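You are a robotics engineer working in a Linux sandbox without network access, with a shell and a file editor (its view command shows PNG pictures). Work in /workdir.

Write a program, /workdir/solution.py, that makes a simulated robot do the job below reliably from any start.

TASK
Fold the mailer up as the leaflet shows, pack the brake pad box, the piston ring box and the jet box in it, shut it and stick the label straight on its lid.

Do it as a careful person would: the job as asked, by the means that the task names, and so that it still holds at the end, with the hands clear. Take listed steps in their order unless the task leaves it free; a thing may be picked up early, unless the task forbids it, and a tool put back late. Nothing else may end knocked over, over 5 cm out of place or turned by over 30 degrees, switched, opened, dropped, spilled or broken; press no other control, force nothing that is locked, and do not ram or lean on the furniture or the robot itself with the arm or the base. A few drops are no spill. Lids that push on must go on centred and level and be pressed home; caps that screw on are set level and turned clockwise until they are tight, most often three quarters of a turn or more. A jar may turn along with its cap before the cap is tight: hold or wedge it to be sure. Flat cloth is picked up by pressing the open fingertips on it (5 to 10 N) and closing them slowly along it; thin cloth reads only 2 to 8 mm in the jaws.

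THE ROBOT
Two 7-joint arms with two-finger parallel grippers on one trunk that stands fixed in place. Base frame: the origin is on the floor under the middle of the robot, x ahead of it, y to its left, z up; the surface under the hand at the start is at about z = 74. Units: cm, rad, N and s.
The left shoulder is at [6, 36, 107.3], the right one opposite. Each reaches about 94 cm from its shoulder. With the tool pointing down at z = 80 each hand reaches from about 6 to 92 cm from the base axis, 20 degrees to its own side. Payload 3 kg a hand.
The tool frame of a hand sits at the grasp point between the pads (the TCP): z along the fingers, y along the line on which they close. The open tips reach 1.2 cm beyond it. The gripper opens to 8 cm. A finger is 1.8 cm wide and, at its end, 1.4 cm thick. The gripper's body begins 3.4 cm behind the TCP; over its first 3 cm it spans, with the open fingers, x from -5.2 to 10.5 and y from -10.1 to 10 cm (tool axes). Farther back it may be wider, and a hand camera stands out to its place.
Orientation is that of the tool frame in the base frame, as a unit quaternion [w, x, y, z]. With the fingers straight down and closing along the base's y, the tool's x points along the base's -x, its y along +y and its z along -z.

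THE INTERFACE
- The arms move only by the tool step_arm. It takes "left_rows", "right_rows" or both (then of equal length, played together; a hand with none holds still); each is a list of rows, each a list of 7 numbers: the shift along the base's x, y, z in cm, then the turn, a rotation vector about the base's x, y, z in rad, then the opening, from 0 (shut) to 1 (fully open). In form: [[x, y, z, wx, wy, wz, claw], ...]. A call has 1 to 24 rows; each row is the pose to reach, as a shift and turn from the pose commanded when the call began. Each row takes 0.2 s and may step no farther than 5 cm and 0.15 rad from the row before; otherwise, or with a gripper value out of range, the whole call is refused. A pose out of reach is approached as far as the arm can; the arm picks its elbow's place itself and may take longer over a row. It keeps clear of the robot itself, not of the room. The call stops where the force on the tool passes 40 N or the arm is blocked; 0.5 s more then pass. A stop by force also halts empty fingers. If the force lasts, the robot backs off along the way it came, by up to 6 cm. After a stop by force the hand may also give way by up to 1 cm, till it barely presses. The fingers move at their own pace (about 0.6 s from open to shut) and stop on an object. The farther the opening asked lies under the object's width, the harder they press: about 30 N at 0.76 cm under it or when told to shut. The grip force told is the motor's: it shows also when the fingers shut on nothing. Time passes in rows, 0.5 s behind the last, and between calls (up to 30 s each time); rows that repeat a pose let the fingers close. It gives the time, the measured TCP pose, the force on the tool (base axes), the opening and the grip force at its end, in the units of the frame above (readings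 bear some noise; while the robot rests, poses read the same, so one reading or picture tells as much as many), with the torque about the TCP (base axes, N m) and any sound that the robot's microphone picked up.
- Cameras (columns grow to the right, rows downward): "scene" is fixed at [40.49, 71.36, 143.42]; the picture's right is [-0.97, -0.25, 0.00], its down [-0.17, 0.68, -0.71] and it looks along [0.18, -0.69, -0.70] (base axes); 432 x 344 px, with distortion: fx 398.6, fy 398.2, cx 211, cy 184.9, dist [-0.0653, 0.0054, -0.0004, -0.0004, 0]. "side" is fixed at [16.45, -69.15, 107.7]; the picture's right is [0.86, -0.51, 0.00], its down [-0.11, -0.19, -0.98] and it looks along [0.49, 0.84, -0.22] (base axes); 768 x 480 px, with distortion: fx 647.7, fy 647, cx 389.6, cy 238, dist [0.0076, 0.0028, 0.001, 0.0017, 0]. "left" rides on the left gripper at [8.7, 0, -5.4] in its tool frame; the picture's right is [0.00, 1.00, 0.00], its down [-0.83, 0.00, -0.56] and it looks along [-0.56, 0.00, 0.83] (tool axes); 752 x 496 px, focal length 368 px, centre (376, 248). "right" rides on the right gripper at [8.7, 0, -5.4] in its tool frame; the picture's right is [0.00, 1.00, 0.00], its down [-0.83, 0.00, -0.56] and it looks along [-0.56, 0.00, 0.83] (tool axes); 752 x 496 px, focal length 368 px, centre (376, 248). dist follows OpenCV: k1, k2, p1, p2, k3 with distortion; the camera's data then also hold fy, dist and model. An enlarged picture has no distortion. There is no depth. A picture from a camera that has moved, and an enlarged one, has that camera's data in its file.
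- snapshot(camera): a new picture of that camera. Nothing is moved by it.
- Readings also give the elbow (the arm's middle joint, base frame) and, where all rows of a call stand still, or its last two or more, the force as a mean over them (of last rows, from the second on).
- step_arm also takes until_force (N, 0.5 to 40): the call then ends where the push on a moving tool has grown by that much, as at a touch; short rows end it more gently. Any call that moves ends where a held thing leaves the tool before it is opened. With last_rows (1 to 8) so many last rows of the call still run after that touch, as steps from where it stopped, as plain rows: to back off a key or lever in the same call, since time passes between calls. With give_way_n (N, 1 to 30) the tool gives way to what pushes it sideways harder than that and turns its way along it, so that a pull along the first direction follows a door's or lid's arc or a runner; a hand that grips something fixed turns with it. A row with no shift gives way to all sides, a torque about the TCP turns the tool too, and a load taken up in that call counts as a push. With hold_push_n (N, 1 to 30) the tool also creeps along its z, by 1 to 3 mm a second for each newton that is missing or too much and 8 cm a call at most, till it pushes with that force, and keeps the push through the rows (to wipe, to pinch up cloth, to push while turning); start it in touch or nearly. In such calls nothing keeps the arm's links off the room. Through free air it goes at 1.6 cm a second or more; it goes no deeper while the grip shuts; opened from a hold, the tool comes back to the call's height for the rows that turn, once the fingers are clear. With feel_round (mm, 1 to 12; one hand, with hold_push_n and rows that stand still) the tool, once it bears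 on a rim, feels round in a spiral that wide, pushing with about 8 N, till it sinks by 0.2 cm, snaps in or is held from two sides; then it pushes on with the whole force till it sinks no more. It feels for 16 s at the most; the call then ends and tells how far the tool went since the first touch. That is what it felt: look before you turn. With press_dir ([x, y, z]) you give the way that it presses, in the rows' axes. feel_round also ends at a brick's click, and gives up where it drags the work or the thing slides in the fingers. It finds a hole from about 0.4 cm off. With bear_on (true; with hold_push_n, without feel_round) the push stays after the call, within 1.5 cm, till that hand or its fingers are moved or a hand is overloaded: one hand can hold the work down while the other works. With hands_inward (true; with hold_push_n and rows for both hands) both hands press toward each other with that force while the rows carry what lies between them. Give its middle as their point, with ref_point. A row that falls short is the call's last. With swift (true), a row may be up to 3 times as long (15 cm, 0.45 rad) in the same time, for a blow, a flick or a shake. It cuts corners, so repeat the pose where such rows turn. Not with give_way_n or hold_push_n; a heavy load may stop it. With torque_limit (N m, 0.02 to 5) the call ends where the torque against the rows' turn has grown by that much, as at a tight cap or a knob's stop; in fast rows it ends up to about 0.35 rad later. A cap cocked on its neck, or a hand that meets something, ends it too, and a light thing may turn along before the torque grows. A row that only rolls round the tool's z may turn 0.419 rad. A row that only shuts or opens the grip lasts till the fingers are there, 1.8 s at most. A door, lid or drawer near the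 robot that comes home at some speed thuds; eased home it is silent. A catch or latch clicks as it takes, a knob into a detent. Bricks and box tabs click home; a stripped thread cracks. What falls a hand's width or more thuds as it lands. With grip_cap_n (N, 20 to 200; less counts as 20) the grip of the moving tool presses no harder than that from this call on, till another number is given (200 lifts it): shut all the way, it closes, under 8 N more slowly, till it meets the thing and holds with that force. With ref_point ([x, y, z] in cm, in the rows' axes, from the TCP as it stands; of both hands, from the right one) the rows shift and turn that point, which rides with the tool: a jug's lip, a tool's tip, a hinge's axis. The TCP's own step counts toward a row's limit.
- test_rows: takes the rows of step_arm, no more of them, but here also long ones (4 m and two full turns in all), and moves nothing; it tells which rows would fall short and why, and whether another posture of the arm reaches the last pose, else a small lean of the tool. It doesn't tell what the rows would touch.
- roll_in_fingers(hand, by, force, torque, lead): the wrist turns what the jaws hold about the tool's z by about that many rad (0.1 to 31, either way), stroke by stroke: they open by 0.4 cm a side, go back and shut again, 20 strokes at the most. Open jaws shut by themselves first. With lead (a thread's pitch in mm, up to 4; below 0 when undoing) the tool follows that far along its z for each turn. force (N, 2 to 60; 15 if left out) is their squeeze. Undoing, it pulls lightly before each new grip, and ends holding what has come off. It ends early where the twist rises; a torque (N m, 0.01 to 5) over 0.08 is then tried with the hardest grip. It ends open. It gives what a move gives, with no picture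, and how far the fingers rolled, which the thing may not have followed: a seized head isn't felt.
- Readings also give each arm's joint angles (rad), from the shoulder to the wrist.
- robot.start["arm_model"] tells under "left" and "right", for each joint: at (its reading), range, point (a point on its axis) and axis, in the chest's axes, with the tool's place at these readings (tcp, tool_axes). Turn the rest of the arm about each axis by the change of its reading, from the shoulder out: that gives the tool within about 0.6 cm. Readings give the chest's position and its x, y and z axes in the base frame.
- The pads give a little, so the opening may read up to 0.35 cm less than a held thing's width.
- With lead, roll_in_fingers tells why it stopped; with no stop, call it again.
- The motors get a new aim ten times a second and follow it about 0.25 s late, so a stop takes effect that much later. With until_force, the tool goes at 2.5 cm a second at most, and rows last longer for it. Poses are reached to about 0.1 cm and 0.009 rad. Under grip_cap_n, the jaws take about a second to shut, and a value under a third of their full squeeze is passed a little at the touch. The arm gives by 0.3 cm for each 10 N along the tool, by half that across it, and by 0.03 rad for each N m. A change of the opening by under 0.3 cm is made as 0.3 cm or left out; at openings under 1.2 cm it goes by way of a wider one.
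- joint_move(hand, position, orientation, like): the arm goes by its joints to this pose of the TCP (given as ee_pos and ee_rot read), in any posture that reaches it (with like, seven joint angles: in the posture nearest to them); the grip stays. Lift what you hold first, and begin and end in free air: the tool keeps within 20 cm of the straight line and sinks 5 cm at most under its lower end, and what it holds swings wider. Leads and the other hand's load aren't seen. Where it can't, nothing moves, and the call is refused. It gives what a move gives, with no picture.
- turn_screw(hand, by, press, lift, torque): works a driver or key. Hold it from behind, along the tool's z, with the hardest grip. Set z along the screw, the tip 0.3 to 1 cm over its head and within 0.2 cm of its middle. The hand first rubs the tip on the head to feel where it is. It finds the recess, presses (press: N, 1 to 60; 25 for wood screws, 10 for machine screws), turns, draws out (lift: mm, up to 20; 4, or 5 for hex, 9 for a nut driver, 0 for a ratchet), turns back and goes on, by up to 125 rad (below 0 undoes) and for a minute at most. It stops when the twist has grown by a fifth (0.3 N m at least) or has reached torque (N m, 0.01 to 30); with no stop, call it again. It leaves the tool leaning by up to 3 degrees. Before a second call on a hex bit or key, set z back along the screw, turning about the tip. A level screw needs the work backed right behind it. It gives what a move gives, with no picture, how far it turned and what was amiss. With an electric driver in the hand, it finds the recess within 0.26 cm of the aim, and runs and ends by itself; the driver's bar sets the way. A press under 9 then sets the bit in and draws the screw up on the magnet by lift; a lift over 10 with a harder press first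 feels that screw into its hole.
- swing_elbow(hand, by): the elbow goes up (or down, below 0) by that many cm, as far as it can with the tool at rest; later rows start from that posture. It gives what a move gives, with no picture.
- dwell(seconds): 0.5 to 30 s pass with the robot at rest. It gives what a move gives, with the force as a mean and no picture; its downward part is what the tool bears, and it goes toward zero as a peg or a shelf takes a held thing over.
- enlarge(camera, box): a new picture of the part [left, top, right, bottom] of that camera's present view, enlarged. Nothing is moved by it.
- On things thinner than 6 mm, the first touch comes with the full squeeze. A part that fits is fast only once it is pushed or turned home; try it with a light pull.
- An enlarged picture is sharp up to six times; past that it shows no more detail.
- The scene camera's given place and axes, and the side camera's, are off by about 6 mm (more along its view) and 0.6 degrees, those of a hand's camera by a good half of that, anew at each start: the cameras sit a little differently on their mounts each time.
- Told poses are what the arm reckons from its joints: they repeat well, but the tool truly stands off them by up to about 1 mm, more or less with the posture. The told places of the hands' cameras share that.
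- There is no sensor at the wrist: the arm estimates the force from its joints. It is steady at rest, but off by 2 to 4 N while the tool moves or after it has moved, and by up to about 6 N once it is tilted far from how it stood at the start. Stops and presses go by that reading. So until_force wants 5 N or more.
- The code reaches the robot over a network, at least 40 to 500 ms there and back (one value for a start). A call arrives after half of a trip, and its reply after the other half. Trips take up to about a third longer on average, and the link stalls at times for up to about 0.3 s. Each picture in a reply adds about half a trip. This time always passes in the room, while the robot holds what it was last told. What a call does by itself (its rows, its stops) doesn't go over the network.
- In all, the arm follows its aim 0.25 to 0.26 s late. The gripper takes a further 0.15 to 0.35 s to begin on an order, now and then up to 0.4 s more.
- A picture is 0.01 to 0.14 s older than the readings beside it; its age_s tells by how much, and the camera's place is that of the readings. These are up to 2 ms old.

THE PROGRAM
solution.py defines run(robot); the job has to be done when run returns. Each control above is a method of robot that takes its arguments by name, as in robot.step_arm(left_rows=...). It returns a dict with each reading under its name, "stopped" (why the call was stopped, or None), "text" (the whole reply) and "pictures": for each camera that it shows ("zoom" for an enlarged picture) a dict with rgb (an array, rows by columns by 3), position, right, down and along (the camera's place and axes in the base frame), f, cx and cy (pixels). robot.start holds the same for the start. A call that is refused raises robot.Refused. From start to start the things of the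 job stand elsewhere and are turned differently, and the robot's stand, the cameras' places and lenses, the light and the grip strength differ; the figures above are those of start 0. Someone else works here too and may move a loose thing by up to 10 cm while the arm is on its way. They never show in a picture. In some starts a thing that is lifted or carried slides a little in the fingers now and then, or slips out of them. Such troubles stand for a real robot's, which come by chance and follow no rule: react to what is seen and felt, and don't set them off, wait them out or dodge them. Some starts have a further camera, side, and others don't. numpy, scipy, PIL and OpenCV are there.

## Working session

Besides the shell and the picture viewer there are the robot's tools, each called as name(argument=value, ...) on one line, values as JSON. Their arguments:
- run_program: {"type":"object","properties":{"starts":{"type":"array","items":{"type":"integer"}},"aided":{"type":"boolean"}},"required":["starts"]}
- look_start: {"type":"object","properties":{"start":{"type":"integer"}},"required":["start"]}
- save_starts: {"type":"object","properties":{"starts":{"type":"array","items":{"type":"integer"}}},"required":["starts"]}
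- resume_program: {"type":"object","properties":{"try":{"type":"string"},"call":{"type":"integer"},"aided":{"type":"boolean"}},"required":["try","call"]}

Start 0 reads:
clock: 0.0
left_ee_pos: [51.35, 35.05, 107.73]
left_ee_rot: [0.0, -0.001, 1.0, 0.0]
left_contact_force: [0.0, 0.0, 0.0]
left_wrist_torque: [0.0, 0.0, 0.0]
left_opening: 7.99
left_finger_force: 0.0
left_joint angles: [0.016, -0.284, 0.005, 2.365, 0.002, 1.061, 0.021]
left_elbow: [5.0, 35.99, 139.91]
right_ee_pos: [63.62, -15.28, 107.36]
right_ee_rot: [-0.001, -0.002, 1.0, 0.0]
right_contact_force: [0.0, 0.0, 0.0]
right_wrist_torque: [0.0, 0.0, 0.0]
right_opening: 7.99
right_finger_force: 0.0
right_joint angles: [0.278, 0.194, 0.073, 1.81, -0.016, 1.14, 0.353]
right_elbow: [19.51, -31.49, 136.68]
chest position: [0.01, 0.0, 107.31]
chest axes: [[1.0, 0.0004, 0.0], [-0.0004, 1.0, 0.0], [0.0, 0.0, 1.0]]
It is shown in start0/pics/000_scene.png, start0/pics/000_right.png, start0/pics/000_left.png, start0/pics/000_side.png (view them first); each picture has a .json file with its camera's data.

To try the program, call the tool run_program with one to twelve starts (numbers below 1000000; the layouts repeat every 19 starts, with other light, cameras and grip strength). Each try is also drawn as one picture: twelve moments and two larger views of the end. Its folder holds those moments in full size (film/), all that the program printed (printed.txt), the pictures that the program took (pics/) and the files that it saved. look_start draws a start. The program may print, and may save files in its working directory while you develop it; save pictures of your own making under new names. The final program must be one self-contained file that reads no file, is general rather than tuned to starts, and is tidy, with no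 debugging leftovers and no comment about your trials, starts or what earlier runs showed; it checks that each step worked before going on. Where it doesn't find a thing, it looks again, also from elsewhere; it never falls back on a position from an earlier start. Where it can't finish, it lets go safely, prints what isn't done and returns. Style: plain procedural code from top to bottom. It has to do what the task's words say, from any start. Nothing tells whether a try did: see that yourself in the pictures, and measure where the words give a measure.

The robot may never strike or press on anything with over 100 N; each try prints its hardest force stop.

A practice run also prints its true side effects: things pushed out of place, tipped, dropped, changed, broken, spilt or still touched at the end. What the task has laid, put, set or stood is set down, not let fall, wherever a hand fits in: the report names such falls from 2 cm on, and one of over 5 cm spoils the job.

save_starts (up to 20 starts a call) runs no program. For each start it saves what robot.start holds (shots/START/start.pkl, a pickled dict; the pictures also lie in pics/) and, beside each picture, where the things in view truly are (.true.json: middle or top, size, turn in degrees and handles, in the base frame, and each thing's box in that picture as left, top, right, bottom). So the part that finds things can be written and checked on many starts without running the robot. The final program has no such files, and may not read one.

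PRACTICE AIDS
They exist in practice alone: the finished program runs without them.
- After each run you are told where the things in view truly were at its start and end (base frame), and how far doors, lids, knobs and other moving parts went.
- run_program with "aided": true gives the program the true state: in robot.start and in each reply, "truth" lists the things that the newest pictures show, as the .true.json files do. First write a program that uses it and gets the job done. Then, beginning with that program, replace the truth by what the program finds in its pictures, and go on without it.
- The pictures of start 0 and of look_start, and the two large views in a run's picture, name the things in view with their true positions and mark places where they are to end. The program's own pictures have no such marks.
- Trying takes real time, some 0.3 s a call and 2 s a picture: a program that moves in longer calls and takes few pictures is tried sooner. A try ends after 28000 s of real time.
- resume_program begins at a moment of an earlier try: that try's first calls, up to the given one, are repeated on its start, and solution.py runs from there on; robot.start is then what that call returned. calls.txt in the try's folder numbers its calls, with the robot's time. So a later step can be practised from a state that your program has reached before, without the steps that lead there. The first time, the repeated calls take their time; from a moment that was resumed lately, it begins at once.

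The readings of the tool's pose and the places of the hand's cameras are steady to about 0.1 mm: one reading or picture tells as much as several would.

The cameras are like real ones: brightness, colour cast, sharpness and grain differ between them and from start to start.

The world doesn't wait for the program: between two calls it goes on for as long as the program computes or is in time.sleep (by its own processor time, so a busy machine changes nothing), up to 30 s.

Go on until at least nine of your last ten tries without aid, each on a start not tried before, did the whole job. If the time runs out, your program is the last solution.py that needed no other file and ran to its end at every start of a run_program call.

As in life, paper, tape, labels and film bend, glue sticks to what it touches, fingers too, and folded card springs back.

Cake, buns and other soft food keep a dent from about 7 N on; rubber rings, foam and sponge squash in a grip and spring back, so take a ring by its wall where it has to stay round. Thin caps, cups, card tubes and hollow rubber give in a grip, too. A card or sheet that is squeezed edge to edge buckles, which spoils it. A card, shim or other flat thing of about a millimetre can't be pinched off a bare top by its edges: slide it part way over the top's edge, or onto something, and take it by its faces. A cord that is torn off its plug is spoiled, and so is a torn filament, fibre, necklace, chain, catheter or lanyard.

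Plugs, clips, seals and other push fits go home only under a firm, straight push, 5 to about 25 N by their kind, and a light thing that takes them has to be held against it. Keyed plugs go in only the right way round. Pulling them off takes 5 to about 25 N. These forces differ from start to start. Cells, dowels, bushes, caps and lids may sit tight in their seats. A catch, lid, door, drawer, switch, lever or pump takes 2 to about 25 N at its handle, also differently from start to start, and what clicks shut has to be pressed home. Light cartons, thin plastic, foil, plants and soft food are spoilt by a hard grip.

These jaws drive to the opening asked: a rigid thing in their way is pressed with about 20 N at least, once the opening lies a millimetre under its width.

```bash
cd /workdir; ls -laR . | head -50; nproc; free -g; python3 -c "import cv2, numpy, scipy; print(cv2.__version__, numpy.__version__, scipy.__version__)"
```

```text
.:
total 16
drwxr-xr-x  4 agent agent 4096 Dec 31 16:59 .
drwxr-xr-x 22 root  root  4096 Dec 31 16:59 ..
drwxr-xr-x  2 agent agent 4096 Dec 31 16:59 pics
drwxr-xr-x  3 agent agent 4096 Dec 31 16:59 start0

./pics:
total 8
drwxr-xr-x 2 agent agent 4096 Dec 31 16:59 .
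drwxr-xr-x 4 agent agent 4096 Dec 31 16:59 ..

./start0:
total 12
drwxr-xr-x 3 agent agent 4096 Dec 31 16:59 .
drwxr-xr-x 4 agent agent 4096 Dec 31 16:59 ..
drwxr-xr-x 2 agent agent 4096 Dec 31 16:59 pics

./start0/pics:
total 1840
drwxr-xr-x 2 agent agent   4096 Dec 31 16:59 .
drwxr-xr-x 3 agent agent   4096 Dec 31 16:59 ..
-rw-r--r-- 1 agent agent    191 Jan  1  1970 000_left.json
-rw-r--r-- 1 agent agent 470354 Jan  1  1970 000_left.png
-rw-r--r-- 1 agent agent    195 Jan  1  1970 000_right.json
-rw-r--r-- 1 agent agent 591806 Jan  1  1970 000_right.png
-rw-r--r-- 1 agent agent    277 Jan  1  1970 000_scene.json
-rw-r--r-- 1 agent agent 238841 Jan  1  1970 000_scene.png
-rw-r--r-- 1 agent agent    271 Jan  1  1970 000_side.json
-rw-r--r-- 1 agent agent 551465 Jan  1  1970 000_side.png
2
               total        used        free      shared  buff/cache   available
Mem:               3           0           3           0           0           3
Swap:              0           0           0
4.12.0 2.3.5 1.16.1
```

View /workdir/start0/pics/000_scene.png

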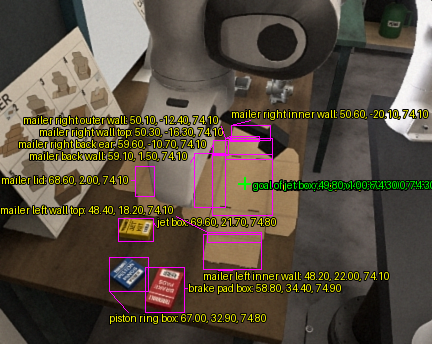

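View /workdir/start0/pics/000_right.png

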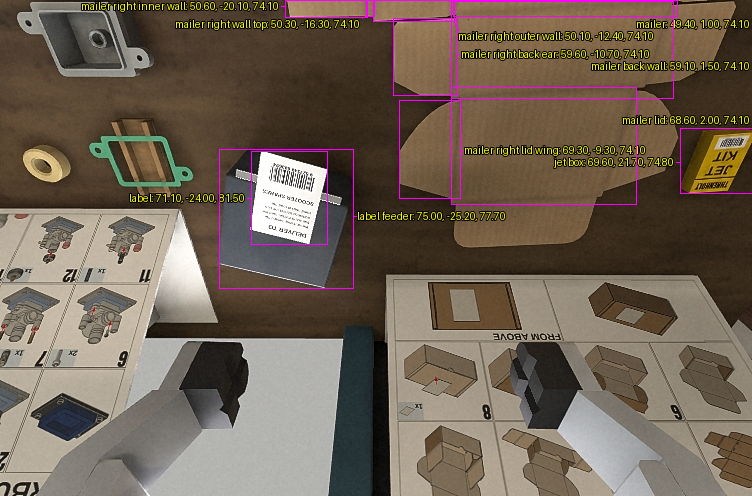

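View /workdir/start0/pics/000_left.png

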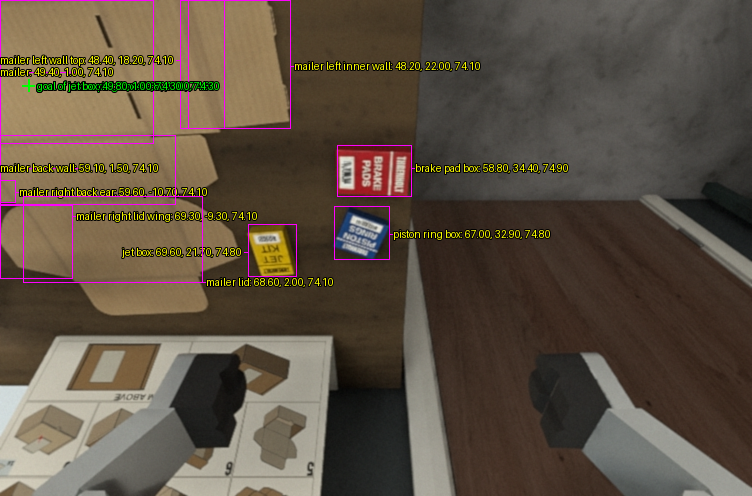

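View /workdir/start0/pics/000_side.png

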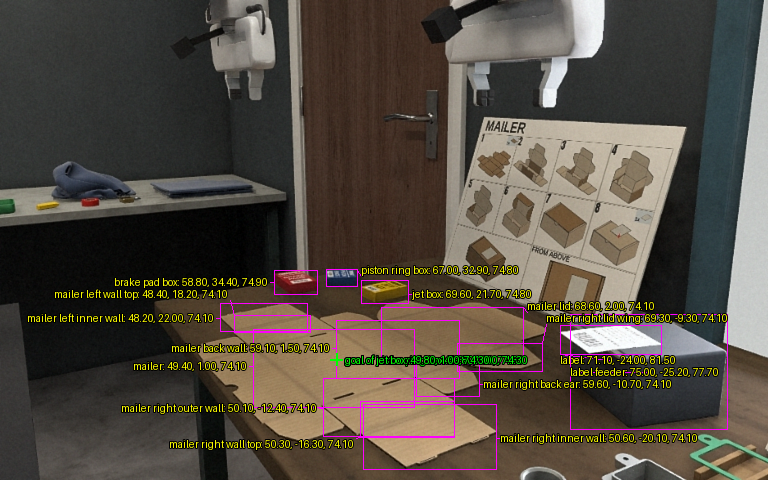

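save_starts(starts=[0,1,2,3,4,5,6,7,8,9,10,11,12,13,14,15,16,17,18])

```text
shots/0: start.pkl, pics/000_scene.true.json, pics/000_right.true.json, pics/000_left.true.json, pics/000_side.true.json
shots/1: start.pkl, pics/000_scene.true.json, pics/000_right.true.json, pics/000_left.true.json, pics/000_side.true.json
shots/2: start.pkl, pics/000_scene.true.json, pics/000_right.true.json, pics/000_left.true.json, pics/000_side.true.json
shots/3: start.pkl, pics/000_scene.true.json, pics/000_right.true.json, pics/000_left.true.json, pics/000_side.true.json
shots/4: start.pkl, pics/000_scene.true.json, pics/000_right.true.json, pics/000_left.true.json, pics/000_side.true.json
shots/5: start.pkl, pics/000_scene.true.json, pics/000_right.true.json, pics/000_left.true.json, pics/000_side.true.json
shots/6: start.pkl, pics/000_scene.true.json, pics/000_right.true.json, pics/000_left.true.json, pics/000_side.true.json
shots/7: start.pkl, pics/000_scene.true.json, pics/000_right.true.json, pics/000_left.true.json, pics/000_side.true.json
shots/8: start.pkl, pics/000_scene.true.json, pics/000_right.true.json, pics/000_left.true.json, pics/000_side.true.json
shots/9: start.pkl, pics/000_scene.true.json, pics/000_right.true.json, pics/000_left.true.json, pics/000_side.true.json
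shots/10: start.pkl, pics/000_scene.true.json, pics/000_right.true.json, pics/000_left.true.json, pics/000_side.true.json
shots/11: start.pkl, pics/000_scene.true.json, pics/000_right.true.json, pics/000_left.true.json, pics/000_side.true.json
shots/12: start.pkl, pics/000_scene.true.json, pics/000_right.true.json, pics/000_left.true.json, pics/000_side.true.json
shots/13: start.pkl, pics/000_scene.true.json, pics/000_right.true.json, pics/000_left.true.json, pics/000_side.true.json
shots/14: start.pkl, pics/000_scene.true.json, pics/000_right.true.json, pics/000_left.true.json, pics/000_side.true.json
shots/15: start.pkl, pics/000_scene.true.json, pics/000_right.true.json, pics/000_left.true.json, pics/000_side.true.json
shots/16: start.pkl, pics/000_scene.true.json, pics/000_right.true.json, pics/000_left.true.json, pics/000_side.true.json
shots/17: start.pkl, pics/000_scene.true.json, pics/000_right.true.json, pics/000_left.true.json, pics/000_side.true.json
shots/18: start.pkl, pics/000_scene.true.json, pics/000_right.true.json, pics/000_left.true.json, pics/000_side.true.json
```

```bash
cd /workdir; cat start0/pics/*.json; ls -R . | head -40
```

```text
{"position": [42.71, 35.05, 113.1], "right": [-0.0021, 1.0, 0.0004], "down": [0.8275, 0.0015, 0.5615], "along": [0.5615, 0.0015, -0.8275], "f": 367.5, "cx": 376.0, "cy": 248.0, "age_s": 0.04}{"position": [54.94, -15.32, 112.81], "right": [-0.0036, 1.0, -0.0004], "down": [0.8285, 0.0033, 0.5601], "along": [0.5601, 0.0017, -0.8285], "f": 367.5, "cx": 376.0, "cy": 248.0, "age_s": 0.054}{"position": [40.49, 71.36, 143.42], "right": [-0.9692, -0.2462, 0.0], "down": [-0.1729, 0.6808, -0.7118], "along": [0.1752, -0.6899, -0.7024], "f": 398.6, "cx": 211.0, "cy": 184.9, "fy": 398.2, "dist": [-0.0653, 0.0054, -0.0004, -0.0004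, 0], "model": "radial", "age_s": 0.097}{"position": [16.45, -69.15, 107.7], "right": [0.8628, -0.5056, 0.0], "down": [-0.1113, -0.1899, -0.9755], "along": [0.4932, 0.8416, -0.2202], "f": 647.7, "cx": 389.6, "cy": 238.0, "fy": 647.0, "dist": [0.0076, 0.0028, 0.001, 0.0017, 0], "model": "radial", "age_s": 0.06}.:
pics
shots
start0

./pics:

./shots:
0
1
10
11
12
13
14
15
16
17
18
2
3
4
5
6
7
8
9

./shots/0:
pics
start.pkl

./shots/0/pics:
000_left.json
000_left.png
000_left.true.json
000_right.json
000_right.png
000_right.true.json
000_scene.json
```

```bash
cd /workdir; for c in scene right left side; do echo == $c; cat shots/0/pics/000_$c.true.json; echo; done; python3 -c "
import pickle
s=pickle.load(open('shots/0/start.pkl','rb'))
for k,v in s.items():
    if k=='pictures': print(k,{c:{kk:(vv.shape if kk=='rgb' else vv) for kk,vv in p.items()} for c,p in v.items()})
    else: print(k,v)
"
```

```text
== scene
{"time_s": 0.0, "things": [{"name": "mailer", "centre": [49.4, 1.0, 74.1], "size": [19.6, 12.3, 0.3], "yaw": -87.0, "tilt": 0, "foot_top_z": [74.0, 74.3], "box": [212, 154, 272, 215]}, {"name": "brake pad box", "centre": [58.8, 34.4, 74.9], "size": [5.0, 7.8, 1.8], "yaw": -2.0, "tilt": 0, "foot_top_z": [74.0, 75.8], "box": [145, 267, 184, 312]}, {"name": "mailer inside", "top": [49.8, 1.0, 74.3], "size": [15.2, 9.6], "yaw": -87.0}, {"name": "piston ring box", "centre": [67.0, 32.9, 74.8], "size": [5.2, 5.2, 1.6], "yaw": -112.0, "tilt": 0, "foot_top_z": [74.0, 75.6], "box": [109, 257, 148, 291]}, {"name": "jet box", "centre": [69.6, 21.7, 74.8], "size": [4.2, 6.6, 1.7], "yaw": -85.0, "tilt": 0, "foot_top_z": [74.0, 75.7], "box": [118, 218, 153, 241]}, {"name": "label", "centre": [71.1, -24.0, 81.5], "size": [6.0, 8.5, 0.0], "yaw": -107.0, "tilt": 0, "foot_top_z":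 [81.4, 81.6]}, {"name": "label feeder", "centre": [75.0, -25.2, 77.7], "size": [12.0, 11.8, 7.5], "yaw": -107.0, "tilt": 0, "foot_top_z": [74.0, 81.5]}, {"name": "mailer right back ear", "centre": [59.6, -10.7, 74.1], "handles": [[59.3, -12.9, 74.1]], "moves": "turns", "axis": [-1.0, -0.06, 0.0], "pivot": [59.7, -8.0, 74.1], "now": 0.0, "shut_open": [90.0, 0.0], "box": [213, 140, 228, 155]}, {"name": "mailer right lid wing", "centre": [69.3, -9.3, 74.1], "handles": [[70.6, -12.0, 74.1]], "moves": "turns", "axis": [-1.0, -0.06, 0.0], "pivot": [68.9, -6.7, 74.1], "now": 0.0, "shut_open": [90.0, 0.0]}, {"name": "mailer right wall top", "centre": [50.3, -16.3, 74.1], "moves": "turns", "axis": [-1.0, -0.06, 0.0], "pivot": [50.3, -15.9, 74.1], "now": 0.0, "shut_open": [90.0, 0.0], "box": [230, 136, 259, 141]}, {"name": "mailer right outer wall", "centre": [50.1, -12.4, 74.1], "moves": "turns", "axis": [-1.0, -0.06, 0.0], "pivot": [49.9, -8.9, 74.1], "now": 0.0, "shut_open": [90.0, 0.0], "box": [225, 138, 272, 159]}, {"name": "mailer right inner wall", "centre": [50.6, -20.1, 74.1], "handles": [[50.7, -22.8, 74.1]], "moves": "turns", "axis": [-1.0, -0.06, 0.0], "pivot": [50.4, -16.6, 74.1], "now": 0.0, "shut_open": [90.0, 0.0], "box": [231, 125, 270, 140]}, {"name": "mailer left inner wall", "centre": [48.2, 22.0, 74.1], "handles": [[48.1, 24.8, 74.1]], "moves": "turns", "axis": [1.0, 0.06, 0.0], "pivot": [48.4, 18.5, 74.1], "now": 0.0, "shut_open": [90.0, 0.0], "box": [203, 234, 261, 269]}, {"name": "mailer back wall", "centre": [59.1, 1.5, 74.1], "moves": "turns", "axis": [0.06, -1.0, 0.0], "pivot": [55.5, 1.3, 74.1], "now": -0.0, "shut_open": [90.0, 0.0], "box": [194, 153, 225, 207]}, {"name": "mailer left wall top", "centre": [48.4, 18.2, 74.1], "moves": "turns", "axis": [1.0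, 0.06, 0.0], "pivot": [48.4, 17.9, 74.1], "now": 0.0, "shut_open": [90.0, 0.0], "box": [207, 232, 261, 242]}, {"name": "mailer lid", "centre": [68.6, 2.0, 74.1], "moves": "turns", "axis": [0.06, -1.0, 0.0], "pivot": [62.6, 1.7, 74.1], "now": -0.0, "shut_open": [90.0, 0.0], "box": [135, 166, 154, 196]}]}
== right
{"time_s": 0.0, "things": [{"name": "mailer", "centre": [49.4, 1.0, 74.1], "size": [19.6, 12.3, 0.3], "yaw": -87.0, "tilt": 0, "foot_top_z": [74.0, 74.3], "box": [453, 0, 677, 16]}, {"name": "brake pad box", "centre": [58.8, 34.4, 74.9], "size": [5.0, 7.8, 1.8], "yaw": -2.0, "tilt": 0, "foot_top_z": [74.0, 75.8]}, {"name": "mailer inside", "top": [49.8, 1.0, 74.3], "size": [15.2, 9.6], "yaw": -87.0}, {"name": "piston ring box", "centre": [67.0, 32.9, 74.8], "size": [5.2, 5.2, 1.6], "yaw": -112.0, "tilt": 0, "foot_top_z": [74.0, 75.6]}, {"name": "jet box", "centre": [69.6, 21.7, 74.8], "size": [4.2, 6.6, 1.7], "yaw": -85.0, "tilt": 0, "foot_top_z": [74.0, 75.7], "box": [680, 128, 752, 193]}, {"name": "label", "centre": [71.1, -24.0, 81.5], "size": [6.0, 8.5, 0.0], "yaw": -107.0, "tilt": 0, "foot_top_z": [81.4, 81.6], "box": [251, 151, 327, 244]}, {"name": "label feeder", "centre": [75.0, -25.2, 77.7], "size": [12.0, 11.8, 7.5], "yaw": -107.0, "tilt": 0, "foot_top_z": [74.0, 81.5], "box": [219, 149, 353, 288]}, {"name": "mailer right back ear", "centre": [59.6, -10.7, 74.1], "handles": [[59.3, -12.9, 74.1]], "moves": "turns", "axis": [-1.0, -0.06, 0.0], "pivot": [59.7, -8.0, 74.1], "now": 0.0, "shut_open": [90.0, 0.0], "box": [393, 18, 457, 95]}, {"name": "mailer right lid wing", "centre": [69.3, -9.3, 74.1], "handles": [[70.6, -12.0, 74.1]], "moves": "turns", "axis": [-1.0, -0.06, 0.0], "pivot": [68.9, -6.7, 74.1], "now": 0.0, "shut_open": [90.0, 0.0], "box": [399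, 100, 460, 198]}, {"name": "mailer right wall top", "centre": [50.3, -16.3, 74.1], "moves": "turns", "axis": [-1.0, -0.06, 0.0], "pivot": [50.3, -15.9, 74.1], "now": 0.0, "shut_open": [90.0, 0.0], "box": [366, 0, 374, 16]}, {"name": "mailer right outer wall", "centre": [50.1, -12.4, 74.1], "moves": "turns", "axis": [-1.0, -0.06, 0.0], "pivot": [49.9, -8.9, 74.1], "now": 0.0, "shut_open": [90.0, 0.0], "box": [373, 0, 454, 21]}, {"name": "mailer right inner wall", "centre": [50.6, -20.1, 74.1], "handles": [[50.7, -22.8, 74.1]], "moves": "turns", "axis": [-1.0, -0.06, 0.0], "pivot": [50.4, -16.6, 74.1], "now": 0.0, "shut_open": [90.0, 0.0], "box": [285, 0, 367, 17]}, {"name": "mailer left inner wall", "centre": [48.2, 22.0, 74.1], "handles": [[48.1, 24.8, 74.1]], "moves": "turns", "axis": [1.0, 0.06, 0.0], "pivot": [48.4, 18.5, 74.1], "now": 0.0, "shut_open": [90.0, 0.0]}, {"name": "mailer back wall", "centre": [59.1, 1.5, 74.1], "moves": "turns", "axis": [0.06, -1.0, 0.0], "pivot": [55.5, 1.3, 74.1], "now": -0.0, "shut_open": [90.0, 0.0], "box": [451, 1, 673, 98]}, {"name": "mailer left wall top", "centre": [48.4, 18.2, 74.1], "moves": "turns", "axis": [1.0, 0.06, 0.0], "pivot": [48.4, 17.9, 74.1], "now": 0.0, "shut_open": [90.0, 0.0]}, {"name": "mailer lid", "centre": [68.6, 2.0, 74.1], "moves": "turns", "axis": [0.06, -1.0, 0.0], "pivot": [62.6, 1.7, 74.1], "now": -0.0, "shut_open": [90.0, 0.0], "box": [451, 87, 636, 204]}]}
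== left
{"time_s": 0.0, "things": [{"name": "mailer", "centre": [49.4, 1.0, 74.1], "size": [19.6, 12.3, 0.3], "yaw": -87.0, "tilt": 0, "foot_top_z": [74.0, 74.3], "box": [0, 0, 153, 143]}, {"name": "brake pad box", "centre": [58.8, 34.4, 74.9], "size": [5.0, 7.8, 1.8], "yaw": -2.0, "tilt": 0, "foot_top_z": [74.0, 75.8], "box": [337, 145, 411, 196]}, {"name": "mailer inside", "top": [49.8, 1.0, 74.3], "size": [15.2, 9.6], "yaw": -87.0}, {"name": "piston ring box", "centre": [67.0, 32.9, 74.8], "size": [5.2, 5.2, 1.6], "yaw": -112.0, "tilt": 0, "foot_top_z": [74.0, 75.6], "box": [334, 206, 389, 259]}, {"name": "jet box", "centre": [69.6, 21.7, 74.8], "size": [4.2, 6.6, 1.7], "yaw": -85.0, "tilt": 0, "foot_top_z": [74.0, 75.7], "box": [248, 224, 296, 276]}, {"name": "label", "centre": [71.1, -24.0, 81.5], "size": [6.0, 8.5, 0.0], "yaw": -107.0, "tilt": 0, "foot_top_z": [81.4, 81.6]}, {"name": "label feeder", "centre": [75.0, -25.2, 77.7], "size": [12.0, 11.8, 7.5], "yaw": -107.0, "tilt": 0, "foot_top_z": [74.0, 81.5]}, {"name": "mailer right back ear", "centre": [59.6, -10.7, 74.1], "handles": [[59.3, -12.9, 74.1]], "moves": "turns", "axis": [-1.0, -0.06, 0.0], "pivot": [59.7, -8.0, 74.1], "now": 0.0, "shut_open": [90.0, 0.0], "box": [0, 180, 15, 202]}, {"name": "mailer right lid wing", "centre": [69.3, -9.3, 74.1], "handles": [[70.6, -12.0, 74.1]], "moves": "turns", "axis": [-1.0, -0.06, 0.0], "pivot": [68.9, -6.7, 74.1], "now": 0.0, "shut_open": [90.0, 0.0], "box": [0, 205, 72, 278]}, {"name": "mailer right wall top", "centre": [50.3, -16.3, 74.1], "moves": "turns", "axis": [-1.0, -0.06, 0.0], "pivot": [50.3, -15.9, 74.1], "now": 0.0, "shut_open": [90.0, 0.0]}, {"name": "mailer right outer wall", "centre": [50.1, -12.4, 74.1], "moves": "turns", "axis": [-1.0, -0.06, 0.0],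 "pivot": [49.9, -8.9, 74.1], "now": 0.0, "shut_open": [90.0, 0.0]}, {"name": "mailer right inner wall", "centre": [50.6, -20.1, 74.1], "handles": [[50.7, -22.8, 74.1]], "moves": "turns", "axis": [-1.0, -0.06, 0.0], "pivot": [50.4, -16.6, 74.1], "now": 0.0, "shut_open": [90.0, 0.0]}, {"name": "mailer left inner wall", "centre": [48.2, 22.0, 74.1], "handles": [[48.1, 24.8, 74.1]], "moves": "turns", "axis": [1.0, 0.06, 0.0], "pivot": [48.4, 18.5, 74.1], "now": 0.0, "shut_open": [90.0, 0.0], "box": [188, 0, 290, 128]}, {"name": "mailer back wall", "centre": [59.1, 1.5, 74.1], "moves": "turns", "axis": [0.06, -1.0, 0.0], "pivot": [55.5, 1.3, 74.1], "now": -0.0, "shut_open": [90.0, 0.0], "box": [0, 135, 175, 204]}, {"name": "mailer left wall top", "centre": [48.4, 18.2, 74.1], "moves": "turns", "axis": [1.0, 0.06, 0.0], "pivot": [48.4, 17.9, 74.1], "now": 0.0, "shut_open": [90.0, 0.0], "box": [180, 0, 224, 128]}, {"name": "mailer lid", "centre": [68.6, 2.0, 74.1], "moves": "turns", "axis": [0.06, -1.0, 0.0], "pivot": [62.6, 1.7, 74.1], "now": -0.0, "shut_open": [90.0, 0.0], "box": [23, 196, 202, 282]}]}
== side
{"time_s": 0.0, "things": [{"name": "mailer", "centre": [49.4, 1.0, 74.1], "size": [19.6, 12.3, 0.3], "yaw": -87.0, "tilt": 0, "foot_top_z": [74.0, 74.3], "box": [253, 329, 414, 407]}, {"name": "brake pad box", "centre": [58.8, 34.4, 74.9], "size": [5.0, 7.8, 1.8], "yaw": -2.0, "tilt": 0, "foot_top_z": [74.0, 75.8], "box": [274, 270, 317, 294]}, {"name": "mailer inside", "top": [49.8, 1.0, 74.3], "size": [15.2, 9.6], "yaw": -87.0}, {"name": "piston ring box", "centre": [67.0, 32.9, 74.8], "size": [5.2, 5.2, 1.6], "yaw": -112.0, "tilt": 0, "foot_top_z": [74.0, 75.6], "box": [326, 269, 357, 286]}, {"name": "jet box", "centre": [69.6, 21.7, 74.8], "size": [4.2, 6.6, 1.7],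 "yaw": -85.0, "tilt": 0, "foot_top_z": [74.0, 75.7], "box": [361, 280, 408, 303]}, {"name": "label", "centre": [71.1, -24.0, 81.5], "size": [6.0, 8.5, 0.0], "yaw": -107.0, "tilt": 0, "foot_top_z": [81.4, 81.6], "box": [560, 325, 661, 354]}, {"name": "label feeder", "centre": [75.0, -25.2, 77.7], "size": [12.0, 11.8, 7.5], "yaw": -107.0, "tilt": 0, "foot_top_z": [74.0, 81.5], "box": [570, 314, 727, 429]}, {"name": "mailer right back ear", "centre": [59.6, -10.7, 74.1], "handles": [[59.3, -12.9, 74.1]], "moves": "turns", "axis": [-1.0, -0.06, 0.0], "pivot": [59.7, -8.0, 74.1], "now": 0.0, "shut_open": [90.0, 0.0], "box": [416, 364, 479, 396]}, {"name": "mailer right lid wing", "centre": [69.3, -9.3, 74.1], "handles": [[70.6, -12.0, 74.1]], "moves": "turns", "axis": [-1.0, -0.06, 0.0], "pivot": [68.9, -6.7, 74.1], "now": 0.0, "shut_open": [90.0, 0.0], "box": [457, 343, 542, 371]}, {"name": "mailer right wall top", "centre": [50.3, -16.3, 74.1], "moves": "turns", "axis": [-1.0, -0.06, 0.0], "pivot": [50.3, -15.9, 74.1], "now": 0.0, "shut_open": [90.0, 0.0], "box": [360, 401, 454, 437]}, {"name": "mailer right outer wall", "centre": [50.1, -12.4, 74.1], "moves": "turns", "axis": [-1.0, -0.06, 0.0], "pivot": [49.9, -8.9, 74.1], "now": 0.0, "shut_open": [90.0, 0.0], "box": [323, 378, 454, 436]}, {"name": "mailer right inner wall", "centre": [50.6, -20.1, 74.1], "handles": [[50.7, -22.8, 74.1]], "moves": "turns", "axis": [-1.0, -0.06, 0.0], "pivot": [50.4, -16.6, 74.1], "now": 0.0, "shut_open": [90.0, 0.0], "box": [363, 404, 496, 469]}, {"name": "mailer left inner wall", "centre": [48.2, 22.0, 74.1], "handles": [[48.1, 24.8, 74.1]], "moves": "turns", "axis": [1.0, 0.06, 0.0], "pivot": [48.4, 18.5, 74.1], "now": 0.0, "shut_open": [90.0, 0.0], "box": [220, 303, 307, 331]}, {"name":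 "mailer back wall", "centre": [59.1, 1.5, 74.1], "moves": "turns", "axis": [0.06, -1.0, 0.0], "pivot": [55.5, 1.3, 74.1], "now": -0.0, "shut_open": [90.0, 0.0], "box": [336, 320, 459, 378]}, {"name": "mailer left wall top", "centre": [48.4, 18.2, 74.1], "moves": "turns", "axis": [1.0, 0.06, 0.0], "pivot": [48.4, 17.9, 74.1], "now": 0.0, "shut_open": [90.0, 0.0], "box": [234, 315, 310, 332]}, {"name": "mailer lid", "centre": [68.6, 2.0, 74.1], "moves": "turns", "axis": [0.06, -1.0, 0.0], "pivot": [62.6, 1.7, 74.1], "now": -0.0, "shut_open": [90.0, 0.0], "box": [381, 307, 523, 362]}]}
stopped None
text clock: 0.0
left_ee_pos: [51.35, 35.05, 107.73]
left_ee_rot: [0.0, -0.001, 1.0, 0.0]
left_contact_force: [0.0, 0.0, 0.0]
left_wrist_torque: [0.0, 0.0, 0.0]
left_opening: 7.99
left_finger_force: 0.0
left_joint angles: [0.016, -0.284, 0.005, 2.365, 0.002, 1.061, 0.021]
left_elbow: [5.0, 35.99, 139.91]
right_ee_pos: [63.62, -15.28, 107.36]
right_ee_rot: [-0.001, -0.002, 1.0, 0.0]
right_contact_force: [0.0, 0.0, 0.0]
right_wrist_torque: [0.0, 0.0, 0.0]
right_opening: 7.99
right_finger_force: 0.0
right_joint angles: [0.278, 0.194, 0.073, 1.81, -0.016, 1.14, 0.353]
right_elbow: [19.51, -31.49, 136.68]
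chest position: [0.01, 0.0, 107.31]
chest axes: [[1.0, 0.0004, 0.0], [-0.0004, 1.0, 0.0], [0.0, 0.0, 1.0]]
clock 0.0
left_ee_pos [51.35, 35.05, 107.73]
left_ee_rot [0.0, -0.001, 1.0, 0.0]
left_contact_force [0.0, 0.0, 0.0]
left_wrist_torque [0.0, 0.0, 0.0]
left_opening 7.99
left_finger_force 0.0
left_joint angles [0.016, -0.284, 0.005, 2.365, 0.002, 1.061, 0.021]
left_elbow [5.0, 35.99, 139.91]
right_ee_pos [63.62, -15.28, 107.36]
right_ee_rot [-0.001, -0.002, 1.0, 0.0]
right_contact_force [0.0, 0.0, 0.0]
right_wrist_torque [0.0, 0.0, 0.0]
right_opening 7.99
right_finger_force 0.0
right_joint angles [0.278, 0.194, 0.073, 1.81, -0.016, 1.14, 0.353]
right_elbow [19.51, -31.49, 136.68]
chest position [0.01, 0.0, 107.31]
chest axes [[1.0, 0.0004, 0.0], [-0.0004, 1.0, 0.0], [0.0, 0.0, 1.0]]
pictures {'scene': {'position': array([ 40.49,  71.36, 143.42]), 'right': array([-0.9692, -0.2462,  0.    ]), 'down': array([-0.1729,  0.6808, -0.7118]), 'along': array([ 0.1752, -0.6899, -0.7024]), 'f': 398.6, 'cx': 211.0, 'cy': 184.9, 'fy': 398.2, 'dist': array([-0.0653,  0.0054, -0.0004, -0.0004,  0.    ]), 'model': 'radial', 'age_s': 0.097, 'rgb': (344, 432, 3)}, 'right': {'position': array([ 54.94, -15.32, 112.81]), 'right': array([-3.6e-03,  1.0e+00, -4.0e-04]), 'down': array([0.8285, 0.0033, 0.5601]), 'along': array([ 0.5601,  0.0017, -0.8285]), 'f': 367.5, 'cx': 376.0, 'cy': 248.0, 'age_s': 0.054, 'rgb': (496, 752, 3)}, 'left': {'position': array([ 42.71,  35.05, 113.1 ]), 'right': array([-2.1e-03,  1.0e+00,  4.0e-04]), 'down': array([0.8275, 0.0015, 0.5615]), 'along': array([ 0.5615,  0.0015, -0.8275]), 'f': 367.5, 'cx': 376.0, 'cy': 248.0, 'age_s': 0.04, 'rgb': (496, 752, 3)}, 'side': {'position': array([ 16.45, -69.15, 107.7 ]), 'right': array([ 0.8628, -0.5056,  0.    ]), 'down':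 array([-0.1113, -0.1899, -0.9755]), 'along': array([ 0.4932,  0.8416, -0.2202]), 'f': 647.7, 'cx': 389.6, 'cy': 238.0, 'fy': 647.0, 'dist': array([0.0076, 0.0028, 0.001 , 0.0017, 0.    ]), 'model': 'radial', 'age_s': 0.06, 'rgb': (480, 768, 3)}}
arm_model {'left': {'at': [0.01501, -0.28519, 0.00576, 2.36544, 0.00192, 1.06168, 0.02112], 'range': [[-2.86234, 2.86234], [-1.72788, 1.72788], [-2.86234, 2.86234], [0.10472, 3.03687], [-2.86234, 2.86234], [-0.57596, 3.12414], [-3.64774, 2.07694]], 'point': [[6.0, 36.0, 0.0], [6.0, 36.0, 0.0], [-2.89, 36.13, 30.32], [5.02, 35.97, 32.64], [42.56, 35.21, 21.12], [42.56, 35.21, 21.12], [51.36, 35.03, 10.42]], 'axis': [[0.0, 0.0, -1.0], [0.0151, 0.9999, 0.0], [0.2814, -0.0042, -0.9596], [0.0207, 0.9998, 0.0016], [-0.8729, 0.0173, 0.4876], [0.0197, 0.9998, 0.0], [0.0003, 0.0, 1.0]], 'slides': [False, False, False, False, False, False, False], 'tcp': [51.36, 35.03, 0.42], 'tool_axes': [[-1.0, -0.0013, 0.0003], [-0.0013, 1.0, 0.0], [-0.0003, 0.0, -1.0]]}, 'right': {'at': [0.27716, 0.19408, 0.07295, 1.81078, -0.01501, 1.13987, 0.35238], 'range': [[-2.86234, 2.86234], [-1.72788, 1.72788], [-2.86234, 2.86234], [0.10472, 3.03687], [-2.86234, 2.86234], [-0.57596, 3.12414], [-3.64774, 2.07694]], 'point': [[6.0, -36.0, 0.0], [6.0, -36.0, 0.0], [11.86, -34.33, 31.01], [19.46, -31.55, 29.42], [55.43, -18.34, 20.78], [55.43, -18.34, 20.78], [63.65, -15.29, 10.06]], 'axis': [[0.0, 0.0, 1.0], [-0.2736, 0.9619, 0.0], [0.1855, 0.0527, 0.9812], [-0.3417, 0.9397, 0.0141], [0.8509, 0.3156, -0.42], [-0.3476, 0.9376, 0.0004], [-0.0026, -0.0006, -1.0]], 'slides': [False, False, False, False, False, False, False], 'tcp': [63.63, -15.29, 0.06], 'tool_axes': [[-1.0, -0.0027, 0.0026], [-0.0027, 1.0, -0.0006], [-0.0026, -0.0006, -1.0]]}}
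```

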